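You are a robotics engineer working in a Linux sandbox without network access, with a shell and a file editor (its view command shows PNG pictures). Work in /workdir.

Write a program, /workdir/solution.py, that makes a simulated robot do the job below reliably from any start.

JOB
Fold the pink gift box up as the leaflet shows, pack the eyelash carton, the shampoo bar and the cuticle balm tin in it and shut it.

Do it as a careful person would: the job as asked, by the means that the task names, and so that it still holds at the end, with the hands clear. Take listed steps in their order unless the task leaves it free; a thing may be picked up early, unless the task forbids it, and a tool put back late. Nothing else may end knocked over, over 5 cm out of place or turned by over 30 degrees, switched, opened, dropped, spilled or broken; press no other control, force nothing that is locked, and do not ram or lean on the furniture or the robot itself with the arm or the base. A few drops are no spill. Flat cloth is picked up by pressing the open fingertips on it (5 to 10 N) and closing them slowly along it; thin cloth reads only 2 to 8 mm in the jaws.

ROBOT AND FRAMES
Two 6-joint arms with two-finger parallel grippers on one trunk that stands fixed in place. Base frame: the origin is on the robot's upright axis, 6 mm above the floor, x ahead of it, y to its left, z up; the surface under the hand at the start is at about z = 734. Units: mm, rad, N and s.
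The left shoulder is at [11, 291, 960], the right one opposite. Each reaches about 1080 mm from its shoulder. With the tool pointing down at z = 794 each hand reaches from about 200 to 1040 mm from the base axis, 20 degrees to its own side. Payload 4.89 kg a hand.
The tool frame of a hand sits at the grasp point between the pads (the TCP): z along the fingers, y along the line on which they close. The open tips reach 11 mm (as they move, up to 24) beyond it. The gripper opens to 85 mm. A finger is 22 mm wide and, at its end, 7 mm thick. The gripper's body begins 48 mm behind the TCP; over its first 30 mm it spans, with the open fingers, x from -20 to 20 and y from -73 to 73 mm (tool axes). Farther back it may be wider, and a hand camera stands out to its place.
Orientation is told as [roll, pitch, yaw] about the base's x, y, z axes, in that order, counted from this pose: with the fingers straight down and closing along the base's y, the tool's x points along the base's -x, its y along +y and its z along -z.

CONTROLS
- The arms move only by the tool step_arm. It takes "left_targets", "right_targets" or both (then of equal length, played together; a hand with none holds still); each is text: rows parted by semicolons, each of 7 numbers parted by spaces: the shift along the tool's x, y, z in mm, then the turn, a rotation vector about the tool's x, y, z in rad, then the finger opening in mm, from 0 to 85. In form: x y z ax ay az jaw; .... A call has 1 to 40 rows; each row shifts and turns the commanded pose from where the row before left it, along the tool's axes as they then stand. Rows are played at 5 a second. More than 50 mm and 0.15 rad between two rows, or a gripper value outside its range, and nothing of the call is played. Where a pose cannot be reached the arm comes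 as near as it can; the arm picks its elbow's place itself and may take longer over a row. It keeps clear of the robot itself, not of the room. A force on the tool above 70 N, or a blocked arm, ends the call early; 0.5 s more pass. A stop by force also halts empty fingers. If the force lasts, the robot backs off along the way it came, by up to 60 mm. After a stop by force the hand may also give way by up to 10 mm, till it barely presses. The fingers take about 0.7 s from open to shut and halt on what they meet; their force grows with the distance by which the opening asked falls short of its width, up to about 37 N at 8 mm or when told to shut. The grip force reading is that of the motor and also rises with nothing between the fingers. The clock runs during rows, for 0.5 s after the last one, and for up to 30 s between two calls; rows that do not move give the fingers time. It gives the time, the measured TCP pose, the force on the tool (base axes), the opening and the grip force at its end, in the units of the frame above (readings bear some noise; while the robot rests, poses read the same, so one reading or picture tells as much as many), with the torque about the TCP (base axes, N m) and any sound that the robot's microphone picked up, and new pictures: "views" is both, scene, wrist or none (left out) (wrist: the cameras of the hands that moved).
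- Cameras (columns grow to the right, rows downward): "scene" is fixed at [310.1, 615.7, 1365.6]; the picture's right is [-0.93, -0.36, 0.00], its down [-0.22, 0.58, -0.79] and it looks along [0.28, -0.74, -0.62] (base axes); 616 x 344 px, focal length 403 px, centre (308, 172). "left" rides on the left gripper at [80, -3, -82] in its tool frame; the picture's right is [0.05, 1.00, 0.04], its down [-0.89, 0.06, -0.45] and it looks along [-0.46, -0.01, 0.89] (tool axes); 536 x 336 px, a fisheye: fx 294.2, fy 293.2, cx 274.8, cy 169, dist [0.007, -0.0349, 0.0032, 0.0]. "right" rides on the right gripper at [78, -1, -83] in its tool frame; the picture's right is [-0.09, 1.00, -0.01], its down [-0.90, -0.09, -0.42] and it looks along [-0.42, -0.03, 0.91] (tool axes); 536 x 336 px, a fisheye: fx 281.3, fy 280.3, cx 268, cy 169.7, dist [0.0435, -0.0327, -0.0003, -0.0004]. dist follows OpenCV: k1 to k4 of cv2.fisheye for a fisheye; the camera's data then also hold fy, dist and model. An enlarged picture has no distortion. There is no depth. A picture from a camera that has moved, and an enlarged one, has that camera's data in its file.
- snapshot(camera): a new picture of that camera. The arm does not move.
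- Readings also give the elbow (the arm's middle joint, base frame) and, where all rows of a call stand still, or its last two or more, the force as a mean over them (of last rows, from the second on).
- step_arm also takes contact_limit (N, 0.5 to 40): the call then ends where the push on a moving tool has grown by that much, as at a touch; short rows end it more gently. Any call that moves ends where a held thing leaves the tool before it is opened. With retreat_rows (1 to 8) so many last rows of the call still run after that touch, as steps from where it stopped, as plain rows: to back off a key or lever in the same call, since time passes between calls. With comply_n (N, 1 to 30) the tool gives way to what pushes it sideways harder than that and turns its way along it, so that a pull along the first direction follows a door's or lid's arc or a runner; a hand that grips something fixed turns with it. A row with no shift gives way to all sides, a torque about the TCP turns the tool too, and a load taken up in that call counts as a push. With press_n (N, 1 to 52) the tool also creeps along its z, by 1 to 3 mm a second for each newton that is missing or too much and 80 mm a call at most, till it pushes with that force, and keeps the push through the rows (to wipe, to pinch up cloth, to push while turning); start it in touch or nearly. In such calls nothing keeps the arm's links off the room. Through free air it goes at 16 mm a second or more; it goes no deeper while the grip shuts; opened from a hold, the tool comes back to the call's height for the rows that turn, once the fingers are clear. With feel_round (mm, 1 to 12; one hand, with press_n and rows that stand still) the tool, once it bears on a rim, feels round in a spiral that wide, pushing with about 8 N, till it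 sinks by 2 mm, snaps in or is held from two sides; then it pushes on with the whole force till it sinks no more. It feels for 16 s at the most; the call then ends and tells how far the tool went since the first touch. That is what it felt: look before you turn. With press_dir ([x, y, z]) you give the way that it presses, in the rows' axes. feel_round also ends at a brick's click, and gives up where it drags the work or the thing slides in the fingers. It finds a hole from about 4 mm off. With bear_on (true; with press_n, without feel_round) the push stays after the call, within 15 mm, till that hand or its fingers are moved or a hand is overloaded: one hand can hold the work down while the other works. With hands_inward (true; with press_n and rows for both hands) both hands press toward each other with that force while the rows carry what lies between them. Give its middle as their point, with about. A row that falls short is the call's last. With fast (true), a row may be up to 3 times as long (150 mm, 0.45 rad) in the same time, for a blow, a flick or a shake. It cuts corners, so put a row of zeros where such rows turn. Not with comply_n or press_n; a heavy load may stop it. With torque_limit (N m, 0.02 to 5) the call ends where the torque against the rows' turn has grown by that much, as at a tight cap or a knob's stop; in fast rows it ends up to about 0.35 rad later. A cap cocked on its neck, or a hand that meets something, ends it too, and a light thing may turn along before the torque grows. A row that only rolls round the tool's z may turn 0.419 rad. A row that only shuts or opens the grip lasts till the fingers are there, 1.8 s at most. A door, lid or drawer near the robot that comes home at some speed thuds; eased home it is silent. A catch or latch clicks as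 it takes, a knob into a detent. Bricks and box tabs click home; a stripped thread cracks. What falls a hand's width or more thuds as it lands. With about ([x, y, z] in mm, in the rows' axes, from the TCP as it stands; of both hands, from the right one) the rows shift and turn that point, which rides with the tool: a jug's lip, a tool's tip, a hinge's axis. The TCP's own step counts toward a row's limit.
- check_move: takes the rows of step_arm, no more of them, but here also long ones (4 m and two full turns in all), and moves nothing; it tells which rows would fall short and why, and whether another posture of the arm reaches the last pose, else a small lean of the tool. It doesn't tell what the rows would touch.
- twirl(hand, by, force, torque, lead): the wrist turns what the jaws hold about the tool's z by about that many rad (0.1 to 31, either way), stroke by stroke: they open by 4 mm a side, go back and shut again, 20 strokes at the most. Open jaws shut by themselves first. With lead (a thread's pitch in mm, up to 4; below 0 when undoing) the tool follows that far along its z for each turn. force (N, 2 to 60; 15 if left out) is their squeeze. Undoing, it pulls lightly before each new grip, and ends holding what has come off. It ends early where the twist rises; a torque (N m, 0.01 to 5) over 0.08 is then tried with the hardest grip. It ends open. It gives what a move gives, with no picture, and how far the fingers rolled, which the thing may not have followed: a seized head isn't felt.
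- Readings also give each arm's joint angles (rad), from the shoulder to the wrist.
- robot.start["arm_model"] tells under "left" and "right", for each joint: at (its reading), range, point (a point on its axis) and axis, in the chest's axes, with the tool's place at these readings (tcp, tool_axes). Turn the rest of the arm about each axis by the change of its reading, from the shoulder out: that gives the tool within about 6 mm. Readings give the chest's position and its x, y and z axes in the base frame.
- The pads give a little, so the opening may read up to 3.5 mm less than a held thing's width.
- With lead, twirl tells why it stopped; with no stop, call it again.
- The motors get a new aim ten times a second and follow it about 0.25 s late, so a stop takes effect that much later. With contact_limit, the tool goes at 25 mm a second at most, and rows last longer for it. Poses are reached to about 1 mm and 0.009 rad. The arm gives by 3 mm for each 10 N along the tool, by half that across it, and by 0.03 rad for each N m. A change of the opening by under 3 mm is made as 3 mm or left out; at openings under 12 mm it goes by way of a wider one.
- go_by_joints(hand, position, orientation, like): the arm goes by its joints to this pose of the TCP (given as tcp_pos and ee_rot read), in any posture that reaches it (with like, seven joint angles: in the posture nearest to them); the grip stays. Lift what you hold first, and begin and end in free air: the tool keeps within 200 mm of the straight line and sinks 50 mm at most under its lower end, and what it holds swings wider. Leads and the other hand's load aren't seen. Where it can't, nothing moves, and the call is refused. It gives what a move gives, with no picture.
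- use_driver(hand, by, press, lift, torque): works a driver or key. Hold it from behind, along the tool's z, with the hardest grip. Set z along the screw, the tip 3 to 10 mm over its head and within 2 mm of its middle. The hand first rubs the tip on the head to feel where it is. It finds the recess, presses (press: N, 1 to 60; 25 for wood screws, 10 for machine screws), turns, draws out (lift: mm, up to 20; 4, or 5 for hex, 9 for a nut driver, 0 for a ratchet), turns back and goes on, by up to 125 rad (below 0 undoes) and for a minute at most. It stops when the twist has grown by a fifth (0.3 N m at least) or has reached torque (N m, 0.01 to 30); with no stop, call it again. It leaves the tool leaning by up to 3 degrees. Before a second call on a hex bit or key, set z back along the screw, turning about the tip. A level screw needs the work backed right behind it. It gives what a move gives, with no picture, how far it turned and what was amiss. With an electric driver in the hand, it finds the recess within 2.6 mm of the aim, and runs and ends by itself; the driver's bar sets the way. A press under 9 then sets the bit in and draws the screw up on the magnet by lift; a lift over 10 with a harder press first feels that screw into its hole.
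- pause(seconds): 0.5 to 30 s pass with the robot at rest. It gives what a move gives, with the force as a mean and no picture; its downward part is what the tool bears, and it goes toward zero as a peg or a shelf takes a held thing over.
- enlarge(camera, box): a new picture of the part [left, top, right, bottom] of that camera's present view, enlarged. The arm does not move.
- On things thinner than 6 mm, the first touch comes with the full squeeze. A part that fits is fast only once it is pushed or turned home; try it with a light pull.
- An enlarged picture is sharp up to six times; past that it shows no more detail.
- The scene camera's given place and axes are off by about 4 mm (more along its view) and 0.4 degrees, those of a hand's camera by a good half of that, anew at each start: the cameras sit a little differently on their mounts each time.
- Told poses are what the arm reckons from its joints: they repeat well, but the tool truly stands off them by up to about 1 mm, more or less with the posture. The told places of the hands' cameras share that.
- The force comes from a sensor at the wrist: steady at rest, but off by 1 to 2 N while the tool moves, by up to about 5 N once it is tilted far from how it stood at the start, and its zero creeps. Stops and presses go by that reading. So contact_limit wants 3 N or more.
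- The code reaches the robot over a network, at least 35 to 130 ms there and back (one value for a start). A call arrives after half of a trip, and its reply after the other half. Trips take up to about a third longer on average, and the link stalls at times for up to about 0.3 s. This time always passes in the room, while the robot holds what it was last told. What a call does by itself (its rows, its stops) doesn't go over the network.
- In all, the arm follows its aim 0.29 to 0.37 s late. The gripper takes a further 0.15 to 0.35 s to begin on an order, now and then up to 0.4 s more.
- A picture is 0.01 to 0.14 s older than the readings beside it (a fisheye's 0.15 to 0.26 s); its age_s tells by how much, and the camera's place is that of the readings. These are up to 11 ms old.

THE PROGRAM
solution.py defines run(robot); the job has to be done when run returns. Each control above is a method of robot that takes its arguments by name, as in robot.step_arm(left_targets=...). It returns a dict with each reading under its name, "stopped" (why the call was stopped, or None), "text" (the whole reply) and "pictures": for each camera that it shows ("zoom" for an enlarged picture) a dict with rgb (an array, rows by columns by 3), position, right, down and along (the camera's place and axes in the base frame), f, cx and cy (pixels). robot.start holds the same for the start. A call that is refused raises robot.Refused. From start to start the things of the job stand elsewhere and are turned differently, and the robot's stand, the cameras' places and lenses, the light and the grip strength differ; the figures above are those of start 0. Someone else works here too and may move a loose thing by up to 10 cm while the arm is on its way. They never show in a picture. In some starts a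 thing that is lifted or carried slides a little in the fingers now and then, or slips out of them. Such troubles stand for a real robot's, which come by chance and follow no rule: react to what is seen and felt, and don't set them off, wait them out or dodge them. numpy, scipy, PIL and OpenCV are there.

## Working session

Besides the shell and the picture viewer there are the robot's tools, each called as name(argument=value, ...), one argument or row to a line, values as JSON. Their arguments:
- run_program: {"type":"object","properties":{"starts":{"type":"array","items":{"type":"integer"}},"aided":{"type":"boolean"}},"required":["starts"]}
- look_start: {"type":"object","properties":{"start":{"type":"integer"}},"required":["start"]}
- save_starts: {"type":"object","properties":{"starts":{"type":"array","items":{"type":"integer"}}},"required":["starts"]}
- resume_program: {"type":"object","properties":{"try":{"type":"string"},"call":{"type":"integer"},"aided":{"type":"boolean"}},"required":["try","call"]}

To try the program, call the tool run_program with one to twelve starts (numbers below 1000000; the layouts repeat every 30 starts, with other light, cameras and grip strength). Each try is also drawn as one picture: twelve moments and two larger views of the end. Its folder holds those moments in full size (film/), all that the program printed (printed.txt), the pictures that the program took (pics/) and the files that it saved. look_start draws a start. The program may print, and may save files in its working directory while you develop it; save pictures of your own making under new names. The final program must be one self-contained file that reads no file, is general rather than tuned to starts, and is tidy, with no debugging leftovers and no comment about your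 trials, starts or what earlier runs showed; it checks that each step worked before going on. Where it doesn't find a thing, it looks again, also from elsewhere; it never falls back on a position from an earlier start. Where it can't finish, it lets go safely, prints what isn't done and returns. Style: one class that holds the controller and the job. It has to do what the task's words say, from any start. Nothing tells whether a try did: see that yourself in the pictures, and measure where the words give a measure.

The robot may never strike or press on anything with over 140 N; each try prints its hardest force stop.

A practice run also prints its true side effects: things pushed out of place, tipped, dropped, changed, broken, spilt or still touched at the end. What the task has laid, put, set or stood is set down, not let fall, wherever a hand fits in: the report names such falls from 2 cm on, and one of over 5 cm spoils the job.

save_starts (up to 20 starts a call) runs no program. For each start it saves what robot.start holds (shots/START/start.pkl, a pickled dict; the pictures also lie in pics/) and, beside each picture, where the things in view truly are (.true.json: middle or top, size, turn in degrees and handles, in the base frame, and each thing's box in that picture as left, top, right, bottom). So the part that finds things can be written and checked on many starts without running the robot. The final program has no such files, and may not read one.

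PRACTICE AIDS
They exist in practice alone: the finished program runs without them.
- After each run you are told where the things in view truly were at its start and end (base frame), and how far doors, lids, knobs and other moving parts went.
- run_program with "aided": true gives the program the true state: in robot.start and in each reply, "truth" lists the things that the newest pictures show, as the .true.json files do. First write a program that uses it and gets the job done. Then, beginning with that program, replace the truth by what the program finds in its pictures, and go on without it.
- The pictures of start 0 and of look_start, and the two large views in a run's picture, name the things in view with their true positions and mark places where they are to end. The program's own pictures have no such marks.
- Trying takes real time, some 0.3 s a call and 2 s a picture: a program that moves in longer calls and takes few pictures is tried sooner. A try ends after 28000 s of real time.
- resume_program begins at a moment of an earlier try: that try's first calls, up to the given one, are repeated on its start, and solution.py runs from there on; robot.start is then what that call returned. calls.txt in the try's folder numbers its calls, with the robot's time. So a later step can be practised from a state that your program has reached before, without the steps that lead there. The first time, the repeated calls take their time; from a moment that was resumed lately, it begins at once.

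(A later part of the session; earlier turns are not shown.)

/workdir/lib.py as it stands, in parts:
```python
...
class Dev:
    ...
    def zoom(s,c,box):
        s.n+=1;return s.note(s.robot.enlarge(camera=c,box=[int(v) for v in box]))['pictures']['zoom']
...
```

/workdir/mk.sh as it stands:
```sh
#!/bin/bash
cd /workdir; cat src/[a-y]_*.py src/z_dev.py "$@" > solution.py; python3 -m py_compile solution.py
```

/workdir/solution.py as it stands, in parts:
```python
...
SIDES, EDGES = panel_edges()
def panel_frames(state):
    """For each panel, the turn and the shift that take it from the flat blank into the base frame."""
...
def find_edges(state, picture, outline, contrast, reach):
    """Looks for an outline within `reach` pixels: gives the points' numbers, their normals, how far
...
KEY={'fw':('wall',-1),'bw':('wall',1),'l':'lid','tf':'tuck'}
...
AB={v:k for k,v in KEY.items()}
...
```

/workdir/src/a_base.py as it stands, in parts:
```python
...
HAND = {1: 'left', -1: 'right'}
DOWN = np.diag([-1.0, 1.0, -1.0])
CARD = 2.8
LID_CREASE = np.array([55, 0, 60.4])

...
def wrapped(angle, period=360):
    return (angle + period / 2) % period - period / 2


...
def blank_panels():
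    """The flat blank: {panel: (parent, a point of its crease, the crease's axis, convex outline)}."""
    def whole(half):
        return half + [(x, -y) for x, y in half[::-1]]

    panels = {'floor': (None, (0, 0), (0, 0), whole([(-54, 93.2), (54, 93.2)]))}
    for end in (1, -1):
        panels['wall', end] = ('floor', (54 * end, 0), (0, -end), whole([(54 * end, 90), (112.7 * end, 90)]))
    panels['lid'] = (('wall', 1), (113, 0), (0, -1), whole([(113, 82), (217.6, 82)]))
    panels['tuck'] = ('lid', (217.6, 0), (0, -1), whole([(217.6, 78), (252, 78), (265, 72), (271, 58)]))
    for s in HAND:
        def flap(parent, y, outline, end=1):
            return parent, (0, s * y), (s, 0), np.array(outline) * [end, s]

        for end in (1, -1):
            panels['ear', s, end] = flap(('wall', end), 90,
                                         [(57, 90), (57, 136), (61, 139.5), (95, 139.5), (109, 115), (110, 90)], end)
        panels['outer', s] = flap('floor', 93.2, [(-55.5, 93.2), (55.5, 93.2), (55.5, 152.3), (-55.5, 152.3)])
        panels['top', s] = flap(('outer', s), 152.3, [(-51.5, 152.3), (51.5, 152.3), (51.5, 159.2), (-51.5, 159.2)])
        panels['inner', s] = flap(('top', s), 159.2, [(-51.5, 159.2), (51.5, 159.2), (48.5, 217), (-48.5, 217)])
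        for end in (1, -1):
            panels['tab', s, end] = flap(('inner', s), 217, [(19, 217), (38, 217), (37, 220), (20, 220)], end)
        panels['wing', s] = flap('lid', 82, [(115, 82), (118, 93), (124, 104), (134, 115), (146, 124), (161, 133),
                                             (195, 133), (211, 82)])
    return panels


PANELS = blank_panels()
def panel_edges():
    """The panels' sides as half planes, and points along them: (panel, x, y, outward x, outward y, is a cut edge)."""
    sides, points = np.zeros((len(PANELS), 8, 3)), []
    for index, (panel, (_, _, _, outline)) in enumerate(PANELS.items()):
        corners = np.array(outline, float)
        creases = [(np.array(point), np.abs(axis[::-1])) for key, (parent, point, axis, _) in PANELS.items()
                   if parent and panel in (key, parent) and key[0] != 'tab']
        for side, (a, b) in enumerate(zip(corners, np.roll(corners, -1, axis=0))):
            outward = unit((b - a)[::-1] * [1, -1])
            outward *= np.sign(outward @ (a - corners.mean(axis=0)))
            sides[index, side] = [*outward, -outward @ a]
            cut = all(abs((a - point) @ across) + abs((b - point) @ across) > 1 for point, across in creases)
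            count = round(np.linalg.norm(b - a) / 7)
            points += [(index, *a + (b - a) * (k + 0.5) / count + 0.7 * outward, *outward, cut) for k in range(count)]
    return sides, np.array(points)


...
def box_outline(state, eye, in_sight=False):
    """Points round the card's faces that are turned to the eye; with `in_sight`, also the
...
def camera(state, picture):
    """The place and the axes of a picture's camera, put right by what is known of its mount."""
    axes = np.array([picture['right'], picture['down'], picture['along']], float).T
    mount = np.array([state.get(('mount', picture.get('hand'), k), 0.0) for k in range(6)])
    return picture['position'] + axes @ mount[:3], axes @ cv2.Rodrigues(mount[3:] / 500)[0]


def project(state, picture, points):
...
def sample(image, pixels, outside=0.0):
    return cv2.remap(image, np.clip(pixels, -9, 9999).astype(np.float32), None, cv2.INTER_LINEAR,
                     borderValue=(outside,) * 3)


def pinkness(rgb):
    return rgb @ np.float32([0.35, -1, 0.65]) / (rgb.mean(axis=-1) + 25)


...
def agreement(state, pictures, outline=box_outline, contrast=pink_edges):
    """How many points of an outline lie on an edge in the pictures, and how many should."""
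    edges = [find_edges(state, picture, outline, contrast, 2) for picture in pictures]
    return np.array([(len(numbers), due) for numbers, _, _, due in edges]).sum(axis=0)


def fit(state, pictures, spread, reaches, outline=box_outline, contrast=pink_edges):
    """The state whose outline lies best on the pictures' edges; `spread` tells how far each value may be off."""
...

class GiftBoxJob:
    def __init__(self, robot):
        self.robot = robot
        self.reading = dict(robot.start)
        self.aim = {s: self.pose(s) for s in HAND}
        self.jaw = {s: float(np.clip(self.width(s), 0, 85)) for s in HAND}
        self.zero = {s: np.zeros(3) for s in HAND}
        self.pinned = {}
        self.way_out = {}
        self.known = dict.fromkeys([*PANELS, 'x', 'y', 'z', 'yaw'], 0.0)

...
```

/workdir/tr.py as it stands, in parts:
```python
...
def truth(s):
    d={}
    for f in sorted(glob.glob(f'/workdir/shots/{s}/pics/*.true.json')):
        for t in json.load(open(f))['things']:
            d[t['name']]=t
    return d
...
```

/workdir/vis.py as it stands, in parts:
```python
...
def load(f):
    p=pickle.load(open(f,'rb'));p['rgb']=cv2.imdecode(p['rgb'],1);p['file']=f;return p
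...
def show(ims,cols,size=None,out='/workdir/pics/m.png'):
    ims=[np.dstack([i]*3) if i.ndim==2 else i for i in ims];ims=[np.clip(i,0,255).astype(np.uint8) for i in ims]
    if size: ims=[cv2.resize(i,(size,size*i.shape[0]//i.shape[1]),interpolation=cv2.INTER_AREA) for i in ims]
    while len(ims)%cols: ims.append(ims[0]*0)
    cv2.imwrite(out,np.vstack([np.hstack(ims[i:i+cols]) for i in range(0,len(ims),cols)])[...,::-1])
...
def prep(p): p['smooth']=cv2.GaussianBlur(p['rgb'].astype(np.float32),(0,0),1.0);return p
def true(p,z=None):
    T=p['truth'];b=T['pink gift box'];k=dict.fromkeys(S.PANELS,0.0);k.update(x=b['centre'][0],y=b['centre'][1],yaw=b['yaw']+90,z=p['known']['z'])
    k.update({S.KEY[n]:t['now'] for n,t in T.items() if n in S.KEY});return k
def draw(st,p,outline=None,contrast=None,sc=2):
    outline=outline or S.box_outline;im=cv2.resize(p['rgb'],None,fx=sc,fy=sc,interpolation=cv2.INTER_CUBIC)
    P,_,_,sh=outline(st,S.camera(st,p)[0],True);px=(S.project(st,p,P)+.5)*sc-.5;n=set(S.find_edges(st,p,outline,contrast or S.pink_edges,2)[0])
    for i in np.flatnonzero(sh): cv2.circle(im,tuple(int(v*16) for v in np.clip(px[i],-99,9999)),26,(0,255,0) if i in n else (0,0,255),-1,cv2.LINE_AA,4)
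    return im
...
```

View /workdir/pics/m.png

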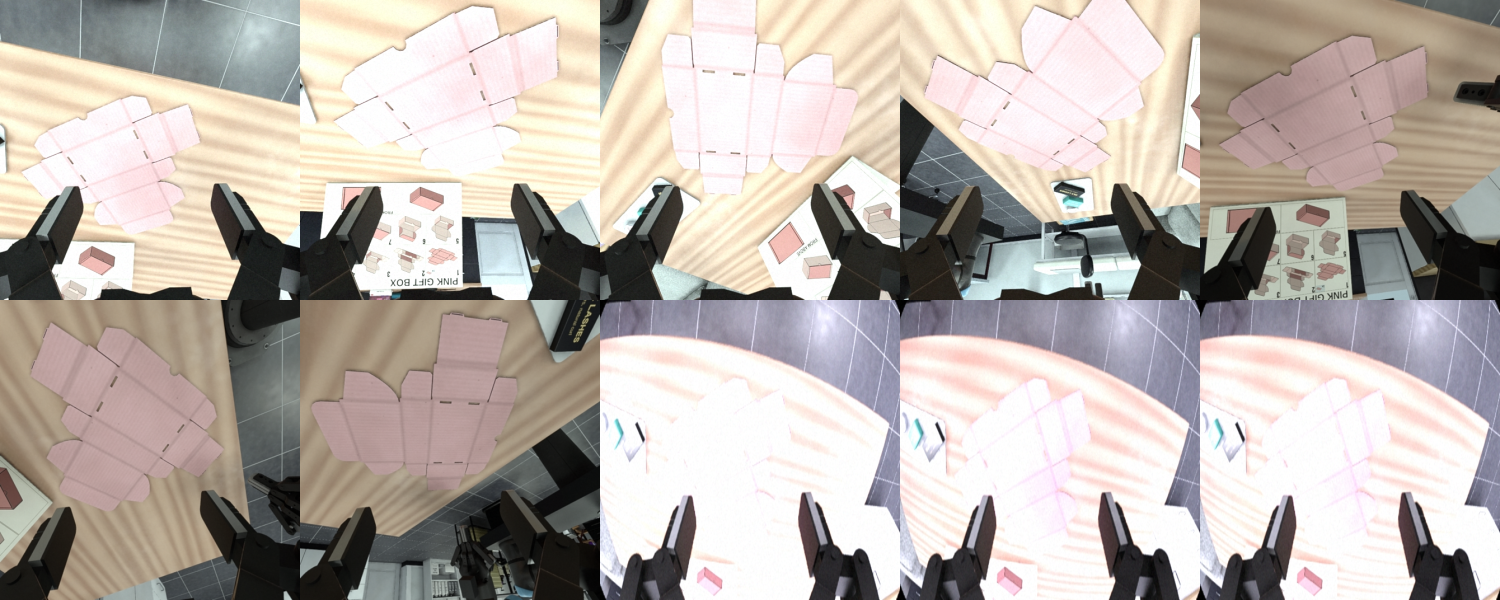

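```bash
cd /workdir && cat > e6.py <<'E'
import pickle,numpy as np,cv2,vis,glob
for r in ('044_start7','042_start2','042_start5','038_start12','038_start14'):
    P=vis.run(r)
    for h in (1,-1):
        print(r,h,[(int(p['rgb'].mean()),int(np.percentile(p['rgb'].mean(axis=2),75))) for p in P if p['hand']==h][:14])
E
python3 e6.py; cat > t.py <<'E'
def run(robot):
    for box in ([0,0,536,336],[100,0,436,336],[150,80,400,300],[180,100,330,250],[220,120,300,200],[220,0,300,30]):
        r=robot.enlarge(camera='left',box=box);p=r['pictures']['zoom'];print(box,p['rgb'].mean(),p['rgb'].shape,p['f'])
E
./mk.sh t.py
```

```text
044_start7 1 [(184, 238), (205, 250), (202, 248), (179, 243)]
044_start7 -1 [(133, 163), (126, 164), (112, 155)]
042_start2 1 [(146, 179), (139, 174), (117, 161), (113, 150), (115, 159), (115, 151), (111, 152), (109, 144), (111, 152), (112, 148), (117, 160), (119, 158), (109, 151), (119, 158)]
042_start2 -1 [(136, 172), (138, 180), (130, 174), (136, 185), (129, 180), (120, 164), (122, 165), (117, 160), (117, 162), (119, 163), (123, 169), (126, 174), (121, 165), (115, 158)]
042_start5 1 [(108, 147), (112, 149), (115, 159), (97, 136), (103, 146), (102, 145), (104, 147), (100, 140), (100, 141), (106, 149), (101, 142), (105, 149), (105, 148), (100, 141)]
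042_start5 -1 [(148, 189), (146, 188), (137, 188), (138, 183), (150, 204), (140, 178), (136, 174), (138, 172), (139, 179), (129, 162), (129, 165), (141, 178), (131, 168), (127, 158)]
038_start12 1 [(143, 181), (138, 173), (137, 178), (131, 173), (123, 169), (115, 153), (118, 163), (123, 164), (118, 163), (106, 142), (120, 166), (129, 171), (124, 171), (126, 168)]
038_start12 -1 [(131, 178), (158, 210), (133, 192), (115, 165), (135, 192), (117, 169), (136, 192), (114, 165), (129, 182), (115, 168), (121, 170), (118, 173), (127, 179), (122, 177)]
038_start14 1 [(115, 143), (123, 153), (123, 162), (119, 161), (106, 148), (112, 154), (100, 139), (94, 130), (106, 147), (93, 129), (91, 128), (99, 138), (97, 135), (89, 125)]
038_start14 -1 [(114, 155), (115, 153), (101, 142), (94, 138), (93, 137), (88, 130), (92, 137), (77, 115), (95, 142), (83, 122), (92, 138), (83, 122), (95, 141), (90, 131)]
```

run_program(
  starts=[38],
  aided=true,
)

```text
start 38: the program ran to its end; ended at 1 s after 6 calls; force stops 0; side effects: none; picture: runs/046_start38/film.png
truly, at the start (base frame, mm): pink gift box middle [690.0, -198.0, 745.0], turned -108.0 degrees; eyelash carton middle [737.0, -479.0, 758.0], turned -34.0 degrees; pink gift box inside top [694.0, -200.0, 747.0], turned -108.0 degrees; shampoo bar middle [697.0, -533.0, 760.0], turned 142.0 degrees; cuticle balm tin middle [655.0, -589.0, 759.0], turned -106.0 degrees; pink gift box left front ear middle [647.0, -65.0, 745.0], turned to -0.0 degrees (shut 90.0, open 0.0); pink gift box front wall middle [611.0, -173.0, 745.0], turned to 0.0 degrees (shut 90.0, open 0.0); pink gift box left outer wall middle [728.0, -81.0, 745.0], turned to -0.0 degrees (shut 90.0, open 0.0); pink gift box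 left wall top middle [738.0, -50.0, 745.0], turned to 0.0 degrees (shut 90.0, open 0.0); pink gift box left inner wall middle [748.0, -19.0, 745.0], turned to 0.0 degrees (shut 90.0, open 0.0); pink gift box left back ear middle [803.0, -115.0, 745.0], turned to 0.0 degrees (shut 90.0, open 0.0); pink gift box right front ear middle [577.0, -281.0, 745.0], turned to -0.0 degrees (shut 90.0, open 0.0); pink gift box right inner wall middle [632.0, -377.0, 745.0], turned to 0.0 degrees (shut 90.0, open 0.0); pink gift box back wall middle [770.0, -224.0, 745.0], turned to -0.0 degrees (shut 90.0, open 0.0); pink gift box right wall top middle [642.0, -347.0, 745.0], turned to 0.0 degrees (shut 90.0, open 0.0); gift goods board middle [707.0, -538.0, 747.0], turned -33.0 degrees
truly, at the end (base frame, mm): pink gift box middle [690.0, -198.0, 745.0], turned -108.0 degrees; eyelash carton middle [737.0, -479.0, 758.0], turned -34.0 degrees; pink gift box inside top [694.0, -200.0, 747.0], turned -108.0 degrees; shampoo bar middle [697.0, -533.0, 760.0], turned 142.0 degrees; cuticle balm tin middle [655.0, -589.0, 759.0], turned -106.0 degrees; pink gift box left front ear middle [647.0, -65.0, 745.0], turned to -0.0 degrees (shut 90.0, open 0.0); pink gift box front wall middle [611.0, -173.0, 745.0], turned to 0.0 degrees (shut 90.0, open 0.0); pink gift box left outer wall middle [728.0, -81.0, 745.0], turned to -0.0 degrees (shut 90.0, open 0.0); pink gift box left wall top middle [738.0, -50.0, 745.0], turned to 0.0 degrees (shut 90.0, open 0.0); pink gift box left inner wall middle [748.0, -19.0, 745.0], turned to 0.0 degrees (shut 90.0, open 0.0); pink gift box left back ear middle [803.0, -115.0, 745.0], turned to 0.0 degrees (shut 90.0, open 0.0); pink gift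 box right front ear middle [577.0, -281.0, 745.0], turned to -0.0 degrees (shut 90.0, open 0.0); pink gift box right inner wall middle [632.0, -377.0, 745.0], turned to 0.0 degrees (shut 90.0, open 0.0); pink gift box back wall middle [770.0, -224.0, 745.0], turned to -0.0 degrees (shut 90.0, open 0.0); pink gift box right wall top middle [642.0, -347.0, 745.0], turned to 0.0 degrees (shut 90.0, open 0.0); gift goods board middle [707.0, -538.0, 747.0], turned -33.0 degrees
truly, parts that move: pink gift box left front ear turns from 90 (shut) to 0 (open) degrees: -0 at the start, -0 to -0 on the way, -0 at the end; pink gift box front wall turns from 90 (shut) to 0 (open) degrees: 0 at the start, 0 to 0 on the way, 0 at the end; pink gift box left outer wall turns from 90 (shut) to 0 (open) degrees: -0 at the start, -0 to -0 on the way, -0 at the end; pink gift box left wall top turns from 90 (shut) to 0 (open) degrees: 0 at the start, 0 to 0 on the way, 0 at the end; pink gift box left inner wall turns from 90 (shut) to 0 (open) degrees: 0 at the start, 0 to 0 on the way, 0 at the end; pink gift box left back ear turns from 90 (shut) to 0 (open) degrees: 0 at the start, 0 to 0 on the way, 0 at the end; pink gift box right front ear turns from 90 (shut) to 0 (open) degrees: -0 at the start, -0 to -0 on the way, -0 at the end; pink gift box right inner wall turns from 90 (shut) to 0 (open) degrees: 0 at the start, 0 to 0 on the way, 0 at the end
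[0, 0, 536, 336] 142.17891187718126 (536, 536, 3) 125.0
[100, 0, 436, 336] 190.69987979876737 (536, 536, 3) 331.6
[150, 80, 400, 300] 222.29472506868643 (536, 536, 3) 521.3
[180, 100, 330, 250] 231.10425252469 (536, 536, 3) 939.4
[220, 120, 300, 200] 238.11436172681368 (536, 536, 3) 1841.7
[220, 0, 300, 30] 149.6095003063043 (536, 536, 3) 1666.3
```

```bash
cd /workdir && cat runs/045*/printed.txt; python3 -c "
import vis,cv2,glob
vis.show([cv2.resize(cv2.imread(f)[...,::-1],(536,536)) for f in ['runs/045_start38/pics/000_left.png']+sorted(glob.glob('runs/045_start38/pics/*zoom.png'))],4,300)"
```

```text
cat: 'runs/045*/printed.txt': No such file or directory
[ WARN:0@0.216] global loadsave.cpp:275 findDecoder imread_('runs/045_start38/pics/000_left.png'): can't open/read file: check file path/integrity
Traceback (most recent call last):
  File "<string>", line 3, in <module>
    vis.show([cv2.resize(cv2.imread(f)[...,::-1],(536,536)) for f in ['runs/045_start38/pics/000_left.png']+sorted(glob.glob('runs/045_start38/pics/*zoom.png'))],4,300)
                         ~~~~~~~~~~~~~^^^^^^^^^^
TypeError: 'NoneType' object is not subscriptable
```

View /workdir/pics/m.png

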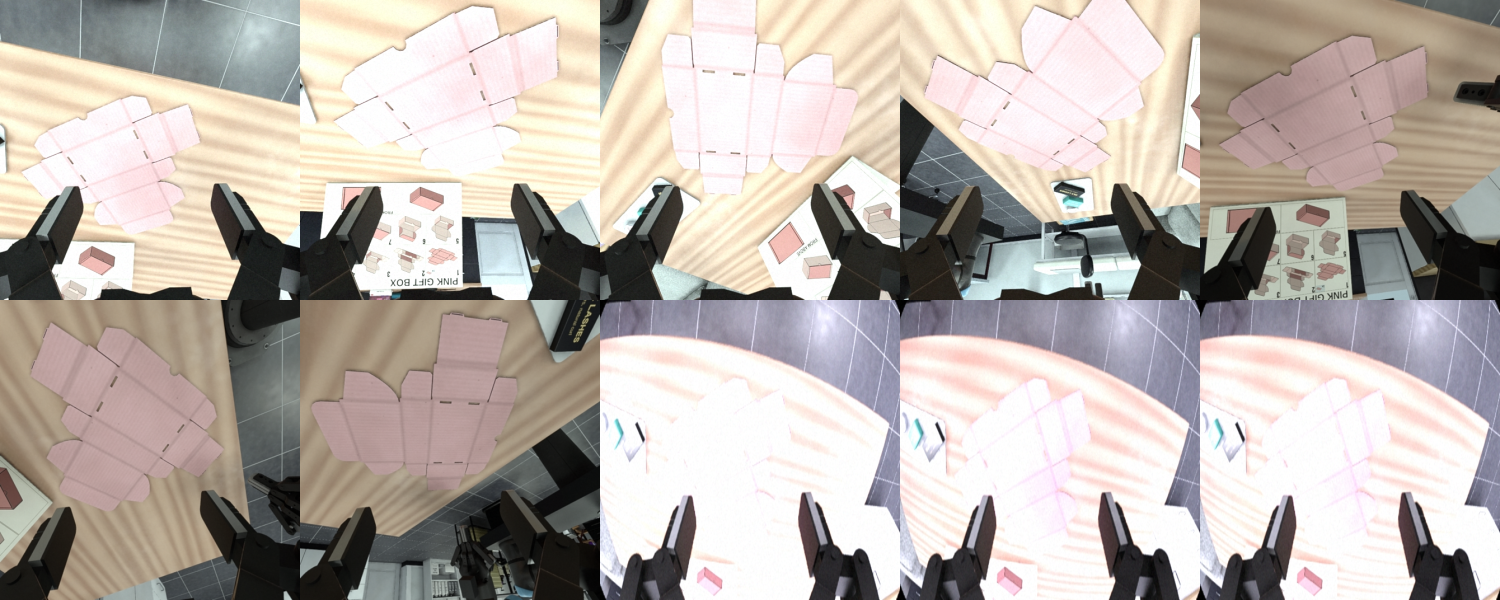

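```bash
cd /workdir && python3 - <<'E'
s=open('src/a_base.py').read()
s=s.replace('''class GiftBoxJob:
''','''def search(state, pictures, span, swing, step):
    """The box's likeliest place within `span` and `swing`: pink just inside its outline, none just outside."""
    line = np.arange(-span, span + 1, step)
    shifts = np.stack(np.meshgrid(line, line, 0), axis=-1).reshape(-1, 1, 3)
    yaws = state['yaw'] + np.arange(-swing, swing + 1, step / 3)
    scores = np.zeros((len(yaws), len(shifts)))
    for picture in pictures:
        pink = cv2.GaussianBlur(pinkness(picture['smooth']), (0, 0), 1.5)
        for score, yaw in zip(scores, yaws):
            points, _, aside, shown = box_outline({**state, 'yaw': yaw}, camera(state, picture)[0], True)
            inside, outside = (sample(pink, project(state, picture, (points + way * aside)[shown][::3] + shifts), np.nan)
                               for way in (-0.7 * step, 0.7 * step))
            score += np.nansum(np.clip((inside - outside) / 0.04, -1, 1), axis=1)
    yaw, shift = np.unravel_index(scores.argmax(), scores.shape)
    return {**state, 'x': state['x'] + shifts[shift, 0, 0], 'y': state['y'] + shifts[shift, 0, 1], 'yaw': yaws[yaw]}


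class GiftBoxJob:
''')
s=s.replace("self.known = dict.fromkeys([*PANELS, 'x', 'y', 'z', 'yaw'], 0.0)","self.known = dict.fromkeys([*PANELS, *MOUNTS, 'x', 'y', 'z', 'yaw'], 0.0)")
s=s.replace("CARD = 2.8\n","MOUNTS = [('mount', s, k) for s in HAND for k in range(6)]\nCARD = 2.8\n")
open('src/a_base.py','w').write(s)
E
./mk.sh t.py; cat > e6.py <<'E'
import pickle,numpy as np,cv2,vis,glob,time,tr,sys
import solution as S
for s in sorted(int(x.split('/')[-1]) for x in glob.glob('shots/*'))[int(sys.argv[1])::2]:
    d=pickle.load(open(f'shots/{s}/start.pkl','rb'));P=[vis.prep(p) for p in d['pictures'].values()]
    t=time.time();k=dict.fromkeys(S.PANELS,0.0);k.update(x=600,y=100,z=740,yaw=0)
    k=S.search(k,P,500,180,25);k=S.search(k,P,30,12,10);t=time.time()-t
    b=tr.truth(s)['pink gift box'];e=lambda k:np.array([k['x']-b['centre'][0],k['y']-b['centre'][1],k['z']+1.4-b['centre'][2],S.wrapped(k['yaw']-b['yaw']-90)])
    f=S.fit(k,P,dict(x=20,y=20,z=15,yaw=5),(10,6))
    print(s,e(k),e(f),S.agreement(f,P),'%.1f'%t)
E
python3 e6.py 0 > /tmp/a & python3 e6.py 1 > /tmp/b; wait; cat /tmp/a /tmp/b
```

```text
0 [-3.  -2.   6.4 -0.7] [-1.7 -1.1  1.  -0.1] [572 620] 3.8
2 [ 1.   2.  -1.6  0. ] [-3.2  0.5  3.4  0.4] [493 786] 3.6
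4 [-8.   3.   7.4 -1.3] [-2.6  1.6 -4.4 -0.1] [603 718] 3.4
6 [-3.  -3.  -1.6 -1.3] [ 1.8 -1.6 -7.2  0.2] [650 720] 3.7
8 [-5.  -2.  -3.6 -0.7] [-3.9  1.1 -4.4  0.1] [596 767] 3.3
10 [-3.  -1.  -0.6 -1.3] [ 0.7 -1.7 -5.  -0.7] [620 701] 3.8
12 [ -5.  -10.   -7.6   1.3] [-4.  -0.1 -0.7  0.2] [450 797] 3.4
14 [-4.  -5.   3.4 -1. ] [-1.5 -5.   2.4 -0.6] [566 703] 3.7
16 [-2.  -8.   1.4 -0.7] [-1.1 -3.7 -2.9 -0.3] [521 575] 3.4
18 [ 6.  -7.   1.4  0.7] [ 1.7 -3.   1.4  0.1] [617 684] 3.1
30 [-3.  -2.   6.4 -0.7] [-0.7  1.1 -1.9 -0.2] [440 606] 3.9
32 [ 1.   3.  -1.6  0. ] [-0.4 -0.7 -1.5  0.4] [534 744] 3.4
34 [ 2.   3.   7.4 -1.3] [ 0.3 -0.7 -0.  -0.2] [535 631] 3.8
36 [-3.  -3.  -1.6  2. ] [-0.5 -1.3 -4.2  0.1] [496 708] 3.3
38 [-5.  -2.  -3.6  1. ] [-4.5 -2.9 -0.6 -0.3] [413 773] 3.7
40 [ 7.  -1.  -0.6 -1.3] [ 1.   1.  -1.6 -0.7] [444 734] 3.1
42 [ 5.   0.  -7.6  1.3] [-0.4 -0.1 -3.6  0. ] [583 733] 3.9
44 [-4.   5.   3.4 -1. ] [ 0.2  0.2 -2.6 -0.5] [592 665] 3.2
46 [-2.  -3.   1.4 -0.7] [-1.2  2.4 -2.2 -0.5] [587 722] 3.8
48 [-4.  -7.   1.4  0.7] [-0.4 -3.8 -0.4  0. ] [697 768] 3.2
1 [-3.  -3.   7.4 -1.3] [ 1.8 -3.4 -4.9 -0.4] [550 653] 3.9
3 [ 4.  -3.  -7.6  0.3] [-2.9 -0.2 -6.   0. ] [641 695] 3.7
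5 [ 6.  -4.  -5.6  0.3] [-0.5 -2.  -2.2  0.1] [537 648] 3.5
7 [-6.   6.  -3.6 -0.7] [-0.4  5.6 -6.2 -0. ] [464 778] 3.0
9 [ 9.   2.  -9.6  0. ] [ 0.2 -0.5  2.9  0.2] [515 568] 3.5
11 [ 0.  -5.  -8.6 -1. ] [-3.8 -2.9 -0.5 -0.4] [619 713] 3.4
13 [ 1.  -4.   4.4  0.7] [-2.9  1.   0.5  0. ] [366 515] 3.7
15 [ 1.  -3.   2.4 -1.7] [ 0.6 -2.9  2.7 -0.6] [640 698] 3.2
17 [ 7.  -2.  -8.6  2.3] [ 1.7  0.7 -1.   0.6] [628 696] 3.7
19 [-6.   6.   9.4  0.7] [ 2.3  2.4 -2.3  0.2] [612 800] 3.4
31 [-13.   -8.    7.4  -1.3] [-1.2  1.2 -4.4 -0.5] [474 779] 3.7
33 [-6.  -3.  -7.6  0.3] [-1.   0.6  1.1 -0.1] [530 648] 3.5
35 [-4.   1.  -5.6  0.3] [-0.9  0.7 -2.6  0.3] [434 505] 3.9
37 [ 4.   6.  -3.6 -0.7] [ 0.7  2.2 -2.2 -0.1] [523 802] 2.9
39 [ 9.   2.  -9.6  0. ] [ 0.4  1.3 -3.2  0.1] [385 591] 3.8
41 [ 0.  -5.  -8.6 -1. ] [ 0.7 -0.7  2.  -0.5] [650 691] 2.9
43 [ 1.  -4.   4.4  0.7] [-0.1 -1.6 -2.9 -0.3] [454 634] 3.7
45 [-4.   2.   2.4  0. ] [-2.3  0.6 -1.1 -0.4] [574 699] 2.8
47 [ 7.  -2.  -8.6 -1. ] [ 1.5 -3.2 -2.9  0.6] [618 690] 3.9
49 [-6.   6.   9.4  0.7] [-1.3  0.   0.6  0. ] [518 779] 2.9
```

```bash
cd /workdir && cat > e7.py <<'E'
import pickle,numpy as np,cv2,vis,glob,time,sys
import solution as S
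def merit(st,P):
    h,d=S.agreement(st,P);return h-0.4*d
def inspect(known,P,steps):
    state=dict(known)
    for st in steps: state.update(st)
    base={'x':6,'y':6,'yaw':3,('wall',1):4,('wall',-1):4,'lid':6,'tuck':3}
    for st in steps or [{}]:
        spread={**base,**dict.fromkeys(st,15)}
        tr=[S.fit({**state,**{k:known[k]+sh*(v-known[k]) for k,v in st.items()}},P,spread,(14,8,4)) for sh in (np.linspace(0,1,5) if st else [0])]
        state=max(tr,key=lambda t:merit(t,P))
    spread={**{k:3 for k in S.AB},**base}
    for st in steps: spread.update(dict.fromkeys(st,10))
    return S.fit(state,P,spread,(6,3))
if __name__=='__main__':
  for r in sys.argv[1:]:
    A=[vis.prep(p) for p in vis.run(r)];B=[p for p in A if p['tag']=='blank']
    k=vis.true(B[0]);k.update(dict.fromkeys(S.MOUNTS,0.0))
    k=S.fit(k,B,dict(x=20,y=20,z=15,yaw=5),(14,7));k=S.fit(k,B,dict(x=20,y=20,z=15,yaw=5,**{})|dict.fromkeys(S.MOUNTS,2.5),(7,4,3))
    A=[p for p in A if isinstance(p['tag'],dict)];print(r);out=[]
    for P in zip(A[::2],A[1::2]):
        tag=P[0]['tag'];steps=[{a:b} for a,b in tag.items()] if any(a[0]=='ear' for a in tag) else [tag] if tag else []
        t=time.time();k=inspect(k,P,steps);t=time.time()-t;T=vis.true(P[1]);fresh={S.KEY[n] for p in P for n in p['fresh'] if n in S.KEY};out.append((k,[p['file'] for p in P]))
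        h,d=S.agreement(k,P)
        print(P[0]['file'][-7:-4],np.array([k['x']-T['x'],k['y']-T['y'],S.wrapped(k['yaw']-T['yaw'])]),'%d%%/%d'%(100*h/d,d),' '.join('%s%s=%.0f/%.0f'%('*'*(a in tag),S.AB[a],k[a],T[a]) for a in S.AB if a in tag or (a in fresh and abs(k[a]-T[a])>6)),'%.0fs'%t)
    pickle.dump(out,open(f'/tmp/{r}.pkl','wb'))
E
export OMP_NUM_THREADS=1 OPENBLAS_NUM_THREADS=1; python3 e7.py 042_start2 > /tmp/a & python3 e7.py 038_start14 > /tmp/b; wait; cat /tmp/a /tmp/b
```

```text
042_start2
027 [-0.7 -0.7  0.4] 91%/485  0s
054 [-0.  -0.4 -0.2] 88%/505 *bw=82/85 *l=16/12 1s
067 [-0.6  0.   0.2] 80%/475  0s
082 [-0.2 -0.3 -0.1] 79%/473 *fw=21/20 0s
094 [-0.8 -0.8  0.4] 76%/534 *fw=88/88 lfe=-3/-18 rfe=1/-18 1s
112 [-0.6 -0.5  0.4] 75%/584 *lfe=88/89 *lbe=86/87 rfe=1/-18 1s
123 [ 0.9 -0.2  0.1] 67%/497 rfe=-0/-18 0s
141 [-0.3  0.   0.2] 76%/586 *rfe=87/89 *rbe=86/88 1s
169 [ 0.2 -0.   0.3] 86%/630 bw=78/84 l=19/10 *row=43/44 *riw=17/14 1s
199 [-0.  -0.2  0.4] 82%/577 bw=78/85 l=20/9 *row=90/90 *rwt=90/87 *riw=90/92 1s
212 [-0.1 -1.  -0.3] 77%/527  0s
232 [-0.4 -0.6  0.5] 78%/551 *low=43/44 *liw=17/15 1s
260 [-0.5 -0.5  0.5] 74%/494 *low=88/90 *lwt=90/89 *liw=98/90 1s
272 [-0.2 -0.2 -0. ] 79%/539 liw=98/90 rfe=84/90 0s
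294 [-0.1  0.3  0.5] 78%/580 *llw=92/93 rfe=84/90 1s
306 [0.9 1.2 0.5] 85%/494 lbe=83/90 liw=98/90 0s
328 [0.7 1.1 0.1] 90%/511 lbe=83/90 liw=98/90 *rlw=94/91 0s
340 [ 0.3 -0.   0.2] 87%/526 rfe=83/90 rbe=83/90 0s
358 [ 0.4 -0.7  0.1] 84%/572 *l=-26/-26 *tf=57/54 liw=98/90 rfe=83/90 rbe=83/90 1s
369 [0.4 1.7 0.1] 88%/533 lbe=80/90 liw=98/90 0s
404 [-0.3 -0.4 -0. ] 88%/534 lbe=80/90 liw=98/90 0s
435 [-0.5 -0.7 -0.1] 88%/534 lbe=80/90 liw=98/90 0s
466 [-0.2 -0.1 -0. ] 88%/535 lbe=80/90 liw=98/90 0s
478 [ 0.2 -0.5  0.3] 89%/565 liw=98/90 rfe=83/90 rbe=83/90 0s
514 [0.3 0.6 0.2] 91%/467 *l=131/92 *tf=92/88 liw=97/90 1s
038_start14
029 [-0.3 -0.2 -0.2] 86%/513  0s
061 [ 0.3 -0.6 -0.7] 79%/490 *bw=73/76 *l=16/10 lbe=-3/-12 rbe=1/-12 1s
076 [-0.2 -0.9 -0.3] 81%/490 *fw=17/19 rbe=1/-12 0s
088 [ 0.  -0.2 -0.1] 74%/569 *fw=87/87 lfe=-4/-18 rfe=2/-18 rbe=1/-12 1s
106 [-0.3 -0.5 -0.2] 78%/579 *lfe=87/89 *lbe=85/86 rfe=2/-18 rbe=1/-12 1s
117 [-0.9  0.1 -0.1] 75%/506 rbe=0/-12 0s
135 [-0.4  0.1 -0.2] 81%/556 *rfe=87/89 *rbe=87/88 1s
147 [-0.3 -0.3 -0.2] 79%/580  0s
175 [-0.1 -1.2  0.3] 79%/584 *low=42/43 *liw=20/17 1s
198 [-1.1  0.5 -0.2] 76%/575 lbe=82/89 *low=89/90 *lwt=50/82 *liw=58/97 1s
209 [-0.5  0.6  0.1] 80%/522 lbe=82/90 lwt=51/82 liw=58/97 0s
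230 [-0.1 -0.3  0.1] 82%/551 lbe=82/90 lwt=51/82 liw=58/97 *row=42/43 *riw=17/15 1s
253 [-0.4 -0.6  0.3] 76%/565 l=12/4 lbe=82/90 lwt=50/82 liw=57/97 *row=90/90 *rwt=96/90 *riw=91/89 1s
263 [ 0.3 -0.8  0.2] 83%/584 lbe=82/90 lwt=48/82 liw=55/97 0s
285 [0.  0.1 0.3] 87%/597 lbe=82/90 lwt=47/83 liw=54/97 *rlw=91/92 1s
297 [-0.4 -0.3  0.5] 80%/517 lwt=47/83 rfe=83/90 0s
319 [-0.4 -0.3 -0.4] 86%/570 lwt=47/83 liw=54/97 *llw=91/92 rfe=83/90 1s
337 [-0.3  0.1 -0.4] 82%/602 *l=-25/-26 *tf=58/56 lwt=48/83 liw=54/97 rfe=83/90 1s
348 [-0.1 -0.   0.2] 89%/615 lfe=83/90 lbe=80/90 lwt=48/83 liw=54/97 rfe=83/90 0s
383 [ 0.2 -0.3  0.1] 87%/599 lfe=83/90 lbe=80/90 lwt=48/83 liw=55/97 rfe=83/90 0s
414 [ 0.7 -0.6  0. ] 80%/621 lfe=83/90 lbe=80/90 lwt=48/83 liw=54/97 rfe=83/90 rwt=96/90 0s
445 [-0.1 -0.4  0. ] 87%/596 lfe=83/90 lbe=80/90 lwt=46/83 liw=53/96 rfe=83/90 rwt=96/90 0s
457 [-0.8 -0.   0.1] 85%/569 lwt=47/83 liw=53/96 rfe=83/90 rbe=83/90 rwt=96/90 0s
491 [-0.7  0.4 -0.1] 90%/469 *l=81/92 *tf=95/88 lfe=83/90 lwt=48/83 rwt=96/90 1s
```

```bash
cd /workdir && cat > e8.py <<'E'
import pickle,numpy as np,cv2,vis,glob,time,sys,collections
import solution as S
R=collections.defaultdict(list);keys=list(S.PANELS)
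for r in ('042_start2','042_start5','038_start12','038_start14'):
    A=[vis.prep(p) for p in vis.run(r)];B=[p for p in A if p['tag']=='blank']
    k=vis.true(B[0]);k.update(dict.fromkeys(S.MOUNTS,0.0))
    k=S.fit(k,B,dict(x=20,y=20,z=15,yaw=5),(14,7));k=S.fit(k,B,dict(x=20,y=20,z=15,yaw=5,**{})|dict.fromkeys(S.MOUNTS,2.5),(7,4,3))
    A=[p for p in A if isinstance(p['tag'],dict)]
    for P in [B]+list(zip(A[::2],A[1::2])):
        T=vis.true(P[1]);st={**k,**T,'z':k['z']}
        st=S.fit(st,P,{'x':1,'y':1,'yaw':.5,**{a:.3 for a in S.AB}},(5,3))
        for p in P:
            n,nor,dist,_=S.find_edges(st,p,S.box_outline,S.pink_edges,6);eye=S.camera(st,p)[0];pts,al,aside,sh=S.box_outline(st,eye,True)
            px=S.project(st,p,pts)[n];sc=np.sum((S.project(st,p,pts+aside)[n]-px)*nor,axis=1);res=(dist-np.sum(px*nor,axis=1))/sc
            rots,_=S.panel_frames(st);ow=S.EDGES[:,0].astype(int);out=np.einsum('nij,nj->ni',rots[ow,:,:2],S.EDGES[:,3:5]);c=np.sum(out*aside,axis=1)[n]
            for i,v,ci in zip(n,res,c):
                if ci>.6:
                    e=S.EDGES[i];kk=keys[int(e[0])];nm=kk if isinstance(kk,str) else kk[0]+(str(kk[-1]) if kk[0] in('wall','ear') else '')
                    R[nm,round(e[1]),abs(round(e[2])),'flat' if abs(T[('wall',1)])<5 else 'up'].append(v/ci)
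cur=None
for key in sorted({k[:3] for k in R}):
    f=lambda w:('%.1f'%np.median(R[key+(w,)]) if len(R[key+(w,)])>5 else '-')
    if key[0]!=cur: print('\n'+key[0],end=': ');cur=key[0]
    print('%d,%d:%s|%s'%(key[1],key[2],f('flat'),f('up')),end='  ')
E
OMP_NUM_THREADS=1 python3 e8.py
```

```text
ear-1: -111,93:1.2|2.1  -110,99:0.7|0.6  -110,106:0.5|0.5  -110,112:0.2|0.2  -108,118:0.1|-0.2  -107,89:-|0.0  -104,125:0.2|-0.4  -101,131:0.2|-0.5  -100,89:-|-0.1  -97,137:0.1|-0.5  -93,89:-|-0.1  -92,140:0.3|0.3  -87,89:-|0.1  -85,140:0.4|0.4  -80,89:-|-0.1  -78,140:0.5|0.4  -74,89:-|-0.2  -71,140:0.5|0.5  -67,89:-|-0.3  -64,140:0.4|0.4  -60,89:-|-0.3  -59,138:-0.7|-0.6  -56,113:-|-  -56,120:-|-  -56,126:-|-  -56,133:-|-  
ear1: 56,93:-|-  56,120:-|-1.8  56,126:-|-1.6  56,133:-|-1.9  59,138:-1.0|-1.0  60,89:-|-0.4  64,140:0.3|0.3  67,89:-|-0.3  71,140:0.5|0.5  74,89:-|-0.2  78,140:0.5|0.3  80,89:-|0.0  85,140:0.4|0.2  87,89:-|-0.0  92,140:0.3|0.2  93,89:-|-0.0  97,137:0.3|0.3  100,89:-|0.0  101,131:0.4|0.1  104,125:0.4|-0.9  107,89:-|0.0  108,118:0.3|-0.7  110,99:0.9|1.1  110,106:0.6|0.7  110,112:0.4|0.7  111,93:1.1|1.0  
floor: -55,0:-|1.2  -55,7:-|1.2  -55,14:-|1.2  -55,21:-|1.2  -55,28:-|1.1  -55,35:-|1.1  -55,41:-|1.1  -55,48:-|1.1  -55,55:-|1.1  -55,62:-|1.2  -55,69:-|1.1  -55,76:-|1.1  -55,83:-|1.0  -55,90:-|0.6  -50,94:-|1.0  -43,94:-|1.2  -36,94:-|1.2  -29,94:-|1.1  -22,94:-|1.2  -14,94:-|1.2  -7,94:-|1.3  0,94:-|1.3  7,94:-|1.3  14,94:-|1.2  22,94:-|1.1  29,94:-|1.1  36,94:-|1.1  43,94:-|1.1  50,94:-|0.8  55,0:-|0.7  55,7:-|0.8  55,14:-|0.9  55,21:-|1.0  55,28:-|1.2  55,35:-|1.1  55,41:-|1.1  55,48:-|1.1  55,55:-|1.0  55,62:-|0.9  55,69:-|0.9  55,76:-|1.0  55,83:-|1.0  55,90:-|0.5  
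inner: -52,163:-0.4|-0.3  -52,170:-0.3|-0.2  -51,177:-0.3|-0.2  -51,185:-0.2|-0.1  -51,192:-0.3|-0.1  -50,199:-0.3|-0.1  -50,206:-0.3|-0.1  -49,213:-0.4|-0.2  -45,218:-0.7|-0.5  -38,218:0.7|0.8  -31,218:1.9|1.8  -24,218:1.8|1.8  -17,218:0.1|0.2  -10,218:-0.6|-0.5  -3,218:-0.6|-0.5  3,218:-0.6|-0.6  10,218:-0.6|-0.5  17,218:0.0|0.3  24,218:1.9|1.3  31,218:1.8|1.3  38,218:0.7|0.8  45,218:-0.7|-0.5  49,213:-0.4|-0.3  50,199:-0.2|-0.3  50,206:-0.2|-0.3  51,177:-0.3|-0.3  51,185:-0.2|-0.3  51,192:-0.2|-0.2  52,163:-0.4|-0.5  52,170:-0.3|-0.4  
lid: 112,0:-|-0.0  112,7:-|0.0  112,14:-|-0.0  112,21:-|-0.1  112,29:-|-0.1  112,36:-|-0.2  112,43:-|-0.2  112,50:-|-0.1  112,57:-|-0.2  112,64:-|-0.2  112,71:-|-0.3  112,78:-|-0.4  116,83:-|0.6  123,83:-|0.3  130,83:-|0.1  137,83:-|0.1  144,83:-|0.1  151,83:-|0.1  158,83:-|0.1  165,83:-|0.1  172,83:-|0.1  179,83:-|0.1  186,83:-|0.2  193,83:-|0.3  200,83:-|0.4  207,83:3.9|0.4  214,83:0.9|0.5  218,71:-|0.7  218,78:0.8|1.7  
outer: -56,97:-|-1.1  -56,104:-|-0.5  -56,112:-|-0.3  -56,119:-|-0.2  -56,126:-|-0.2  -56,134:-|-0.1  -56,141:-0.2|-0.1  -56,149:-0.2|-0.1  -52,153:0.3|2.5  -45,153:-|2.1  -38,153:-|2.0  -31,153:-|1.7  -24,153:-|1.4  -17,153:-|1.8  -10,153:-|1.9  -3,153:-|1.8  3,153:-|2.0  10,153:-|2.1  17,153:-|2.1  24,153:-|1.9  31,153:-|2.0  38,153:-|1.9  45,153:-|1.7  52,153:0.8|1.2  56,97:-|-1.3  56,104:-|-0.3  56,112:-|-0.2  56,119:-|-0.3  56,126:-|-0.3  56,134:-|-0.2  56,141:-0.1|-0.2  56,149:-0.2|-0.3  
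tab: -35,216:-|2.3  -33,221:-1.0|-1.0  -28,216:-|-0.8  -24,221:-0.9|-0.9  -22,216:-|-1.4  22,216:-|2.0  24,221:-1.1|-1.1  28,216:-|6.0  33,221:-1.0|-1.0  35,216:-|7.0  
top: -52,156:-0.1|0.7  -48,152:-|-0.1  -41,152:-|-0.2  -34,152:-|-0.5  -27,152:-|-0.7  -21,152:-|-1.0  -14,152:-|-0.6  -7,152:-|-0.7  0,152:-|-0.5  7,152:-|-0.4  14,152:-|-0.4  21,152:-|-0.3  27,152:-|-0.1  34,152:-|-0.1  41,152:-|0.2  48,152:-|0.7  52,156:0.0|0.4  
tuck: 221,79:-0.0|-1.2  228,79:-0.4|-1.8  235,79:-0.4|-1.7  242,79:-0.4|-1.7  249,79:-0.6|-1.8  256,77:-0.4|-1.3  262,74:-0.5|-1.4  267,69:-0.2|-1.0  270,62:0.2|-0.9  272,0:0.1|-0.6  272,7:0.1|-0.8  272,14:0.1|-0.6  272,20:0.1|-0.6  272,27:0.2|-0.5  272,34:0.2|-0.6  272,41:0.2|-0.6  272,48:0.2|-0.8  272,55:-0.0|-0.8  
wall-1: -113,3:-8.6|-8.4  -113,10:-0.3|-0.5  -113,17:0.2|0.1  -113,24:0.2|0.3  -113,31:0.2|0.2  -113,38:0.2|0.2  -113,45:0.2|0.2  -113,52:0.1|0.2  -113,59:0.2|0.3  -113,66:0.2|0.2  -113,73:0.2|0.2  -113,80:0.2|0.2  -113,87:-0.0|-0.0  -109,91:1.2|2.2  -102,91:-|2.0  -94,91:-|1.8  -87,91:-|1.8  -80,91:-|1.8  -72,91:-|1.7  -65,91:-|1.6  -58,91:-|0.5  
wall1: 58,91:-|1.3  65,91:-|1.3  72,91:-|1.3  80,91:-|1.4  87,91:-|1.2  94,91:-|1.2  102,91:-|0.9  109,91:1.6|-0.2  113,3:-|2.6  113,10:-|2.5  113,17:-|2.6  113,24:-|2.4  113,31:-|2.5  113,38:-|2.4  113,45:-|2.6  113,52:-|2.7  113,59:-|2.6  113,66:-|2.5  113,73:-|2.6  113,80:-|2.5  113,87:-|1.9  
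wing: 117,90:-0.7|-  118,81:-|-0.5  119,96:-0.1|-1.4  122,102:-0.2|-1.6  125,81:-|-0.6  126,107:-0.3|-1.4  131,113:-0.6|-1.7  132,81:-|-0.5  137,118:-0.7|-1.6  139,81:-|-0.5  143,122:-0.7|-1.6  146,81:-|-0.7  149,127:-0.5|-1.5  153,81:-|-0.6  157,131:-0.4|-1.5  160,81:-|-0.7  164,134:-0.9|-1.7  166,81:-|-0.8  171,134:-0.9|-1.6  173,81:-|-0.8  178,134:-0.8|-1.6  180,81:-|-1.0  185,134:-0.8|-1.5  187,81:-|-1.0  192,134:-1.1|-1.5  194,81:-|-1.0  197,130:-1.2|-1.8  199,124:-0.8|-1.5  201,81:-|-0.9  201,117:-0.5|-1.2  203,111:-0.3|-1.2  205,105:-0.0|-1.2  207,98:0.2|-1.1  208,81:-|-0.8  209,92:0.4|-0.7  211,85:0.9|-0.1  
```

```bash
cd /workdir && python3 - <<'E'
s=open('src/a_base.py').read()
s=s.replace('''            count = round(np.linalg.norm(b - a) / 7)
            points += [(index, *a + (b - a) * (k + 0.5) / count + 0.7 * outward, *outward, cut) for k in range(count)]''','''            count, bulge = round(np.linalg.norm(b - a) / 7), outward * (0.6 if cut else 1.9)
            points += [(index, *a + (b - a) * (k + 0.5) / count + bulge, *outward, cut) for k in range(count)]''')
s=s.replace('''[(115, 82), (118, 93), (124, 104), (134, 115), (146, 124), (161, 133),
                                             (195, 133), (211, 82)]''','''[(116, 82), (119, 93), (125, 104), (135, 114), (147, 123), (161, 132),
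                                             (194, 132), (211.5, 82)]''')
s=s.replace("[(217.6, 78), (252, 78), (265, 72), (271, 58)]","[(217.6, 77), (252, 77), (264.5, 71.5), (270.7, 58)]")
open('src/a_base.py','w').write(s)
E
./mk.sh t.py; export OMP_NUM_THREADS=1 OPENBLAS_NUM_THREADS=1; python3 e7.py 042_start2 | sed -n 2,14p; cat > e9.py <<'E'
import pickle,vis,sys
o=pickle.load(open(f'/tmp/{sys.argv[1]}.pkl','rb'));ims=[]
for k,F in o:
    if F[0][-7:-4] in sys.argv[2:]: ims+=[vis.draw(k,vis.prep(vis.load(f)))[136:936,136:936] for f in F]
vis.show(ims,2,700)
E
python3 e9.py 042_start2 169 514
```

```text
027 [-0.8 -0.9  0.4] 90%/491  0s
054 [-0.2 -0.4 -0.2] 89%/506 *bw=83/85 *l=15/12 1s
067 [-0.4  0.3  0.2] 80%/480  0s
082 [-0.1 -0.1 -0.2] 78%/480 *fw=21/20 0s
094 [-0.1 -0.9  0.4] 76%/565 *fw=88/88 lfe=-4/-18 rfe=1/-18 1s
112 [-0.1 -0.4  0.3] 77%/592 *lfe=89/89 *lbe=86/87 rfe=0/-18 1s
123 [ 1.2 -0.5  0. ] 69%/554 rfe=0/-18 0s
141 [-0.5  0.1  0.3] 73%/634 *rfe=88/89 *rbe=86/88 1s
169 [ 0.1 -0.1  0.3] 86%/641 l=18/10 *row=43/44 *riw=16/14 1s
199 [0.4 0.3 0.3] 85%/571 bw=79/85 l=19/9 *row=89/90 *rwt=71/87 *riw=77/92 1s
212 [ 0.6 -1.3 -0.2] 75%/543 rwt=71/87 riw=77/92 0s
232 [ 0.  -0.7  0.6] 75%/566 *low=43/44 *liw=17/15 rwt=71/87 riw=77/92 1s
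260 [ 0.8 -0.4  0.5] 71%/536 *low=90/90 *lwt=59/89 *liw=64/90 rwt=71/87 riw=77/92 1s
```

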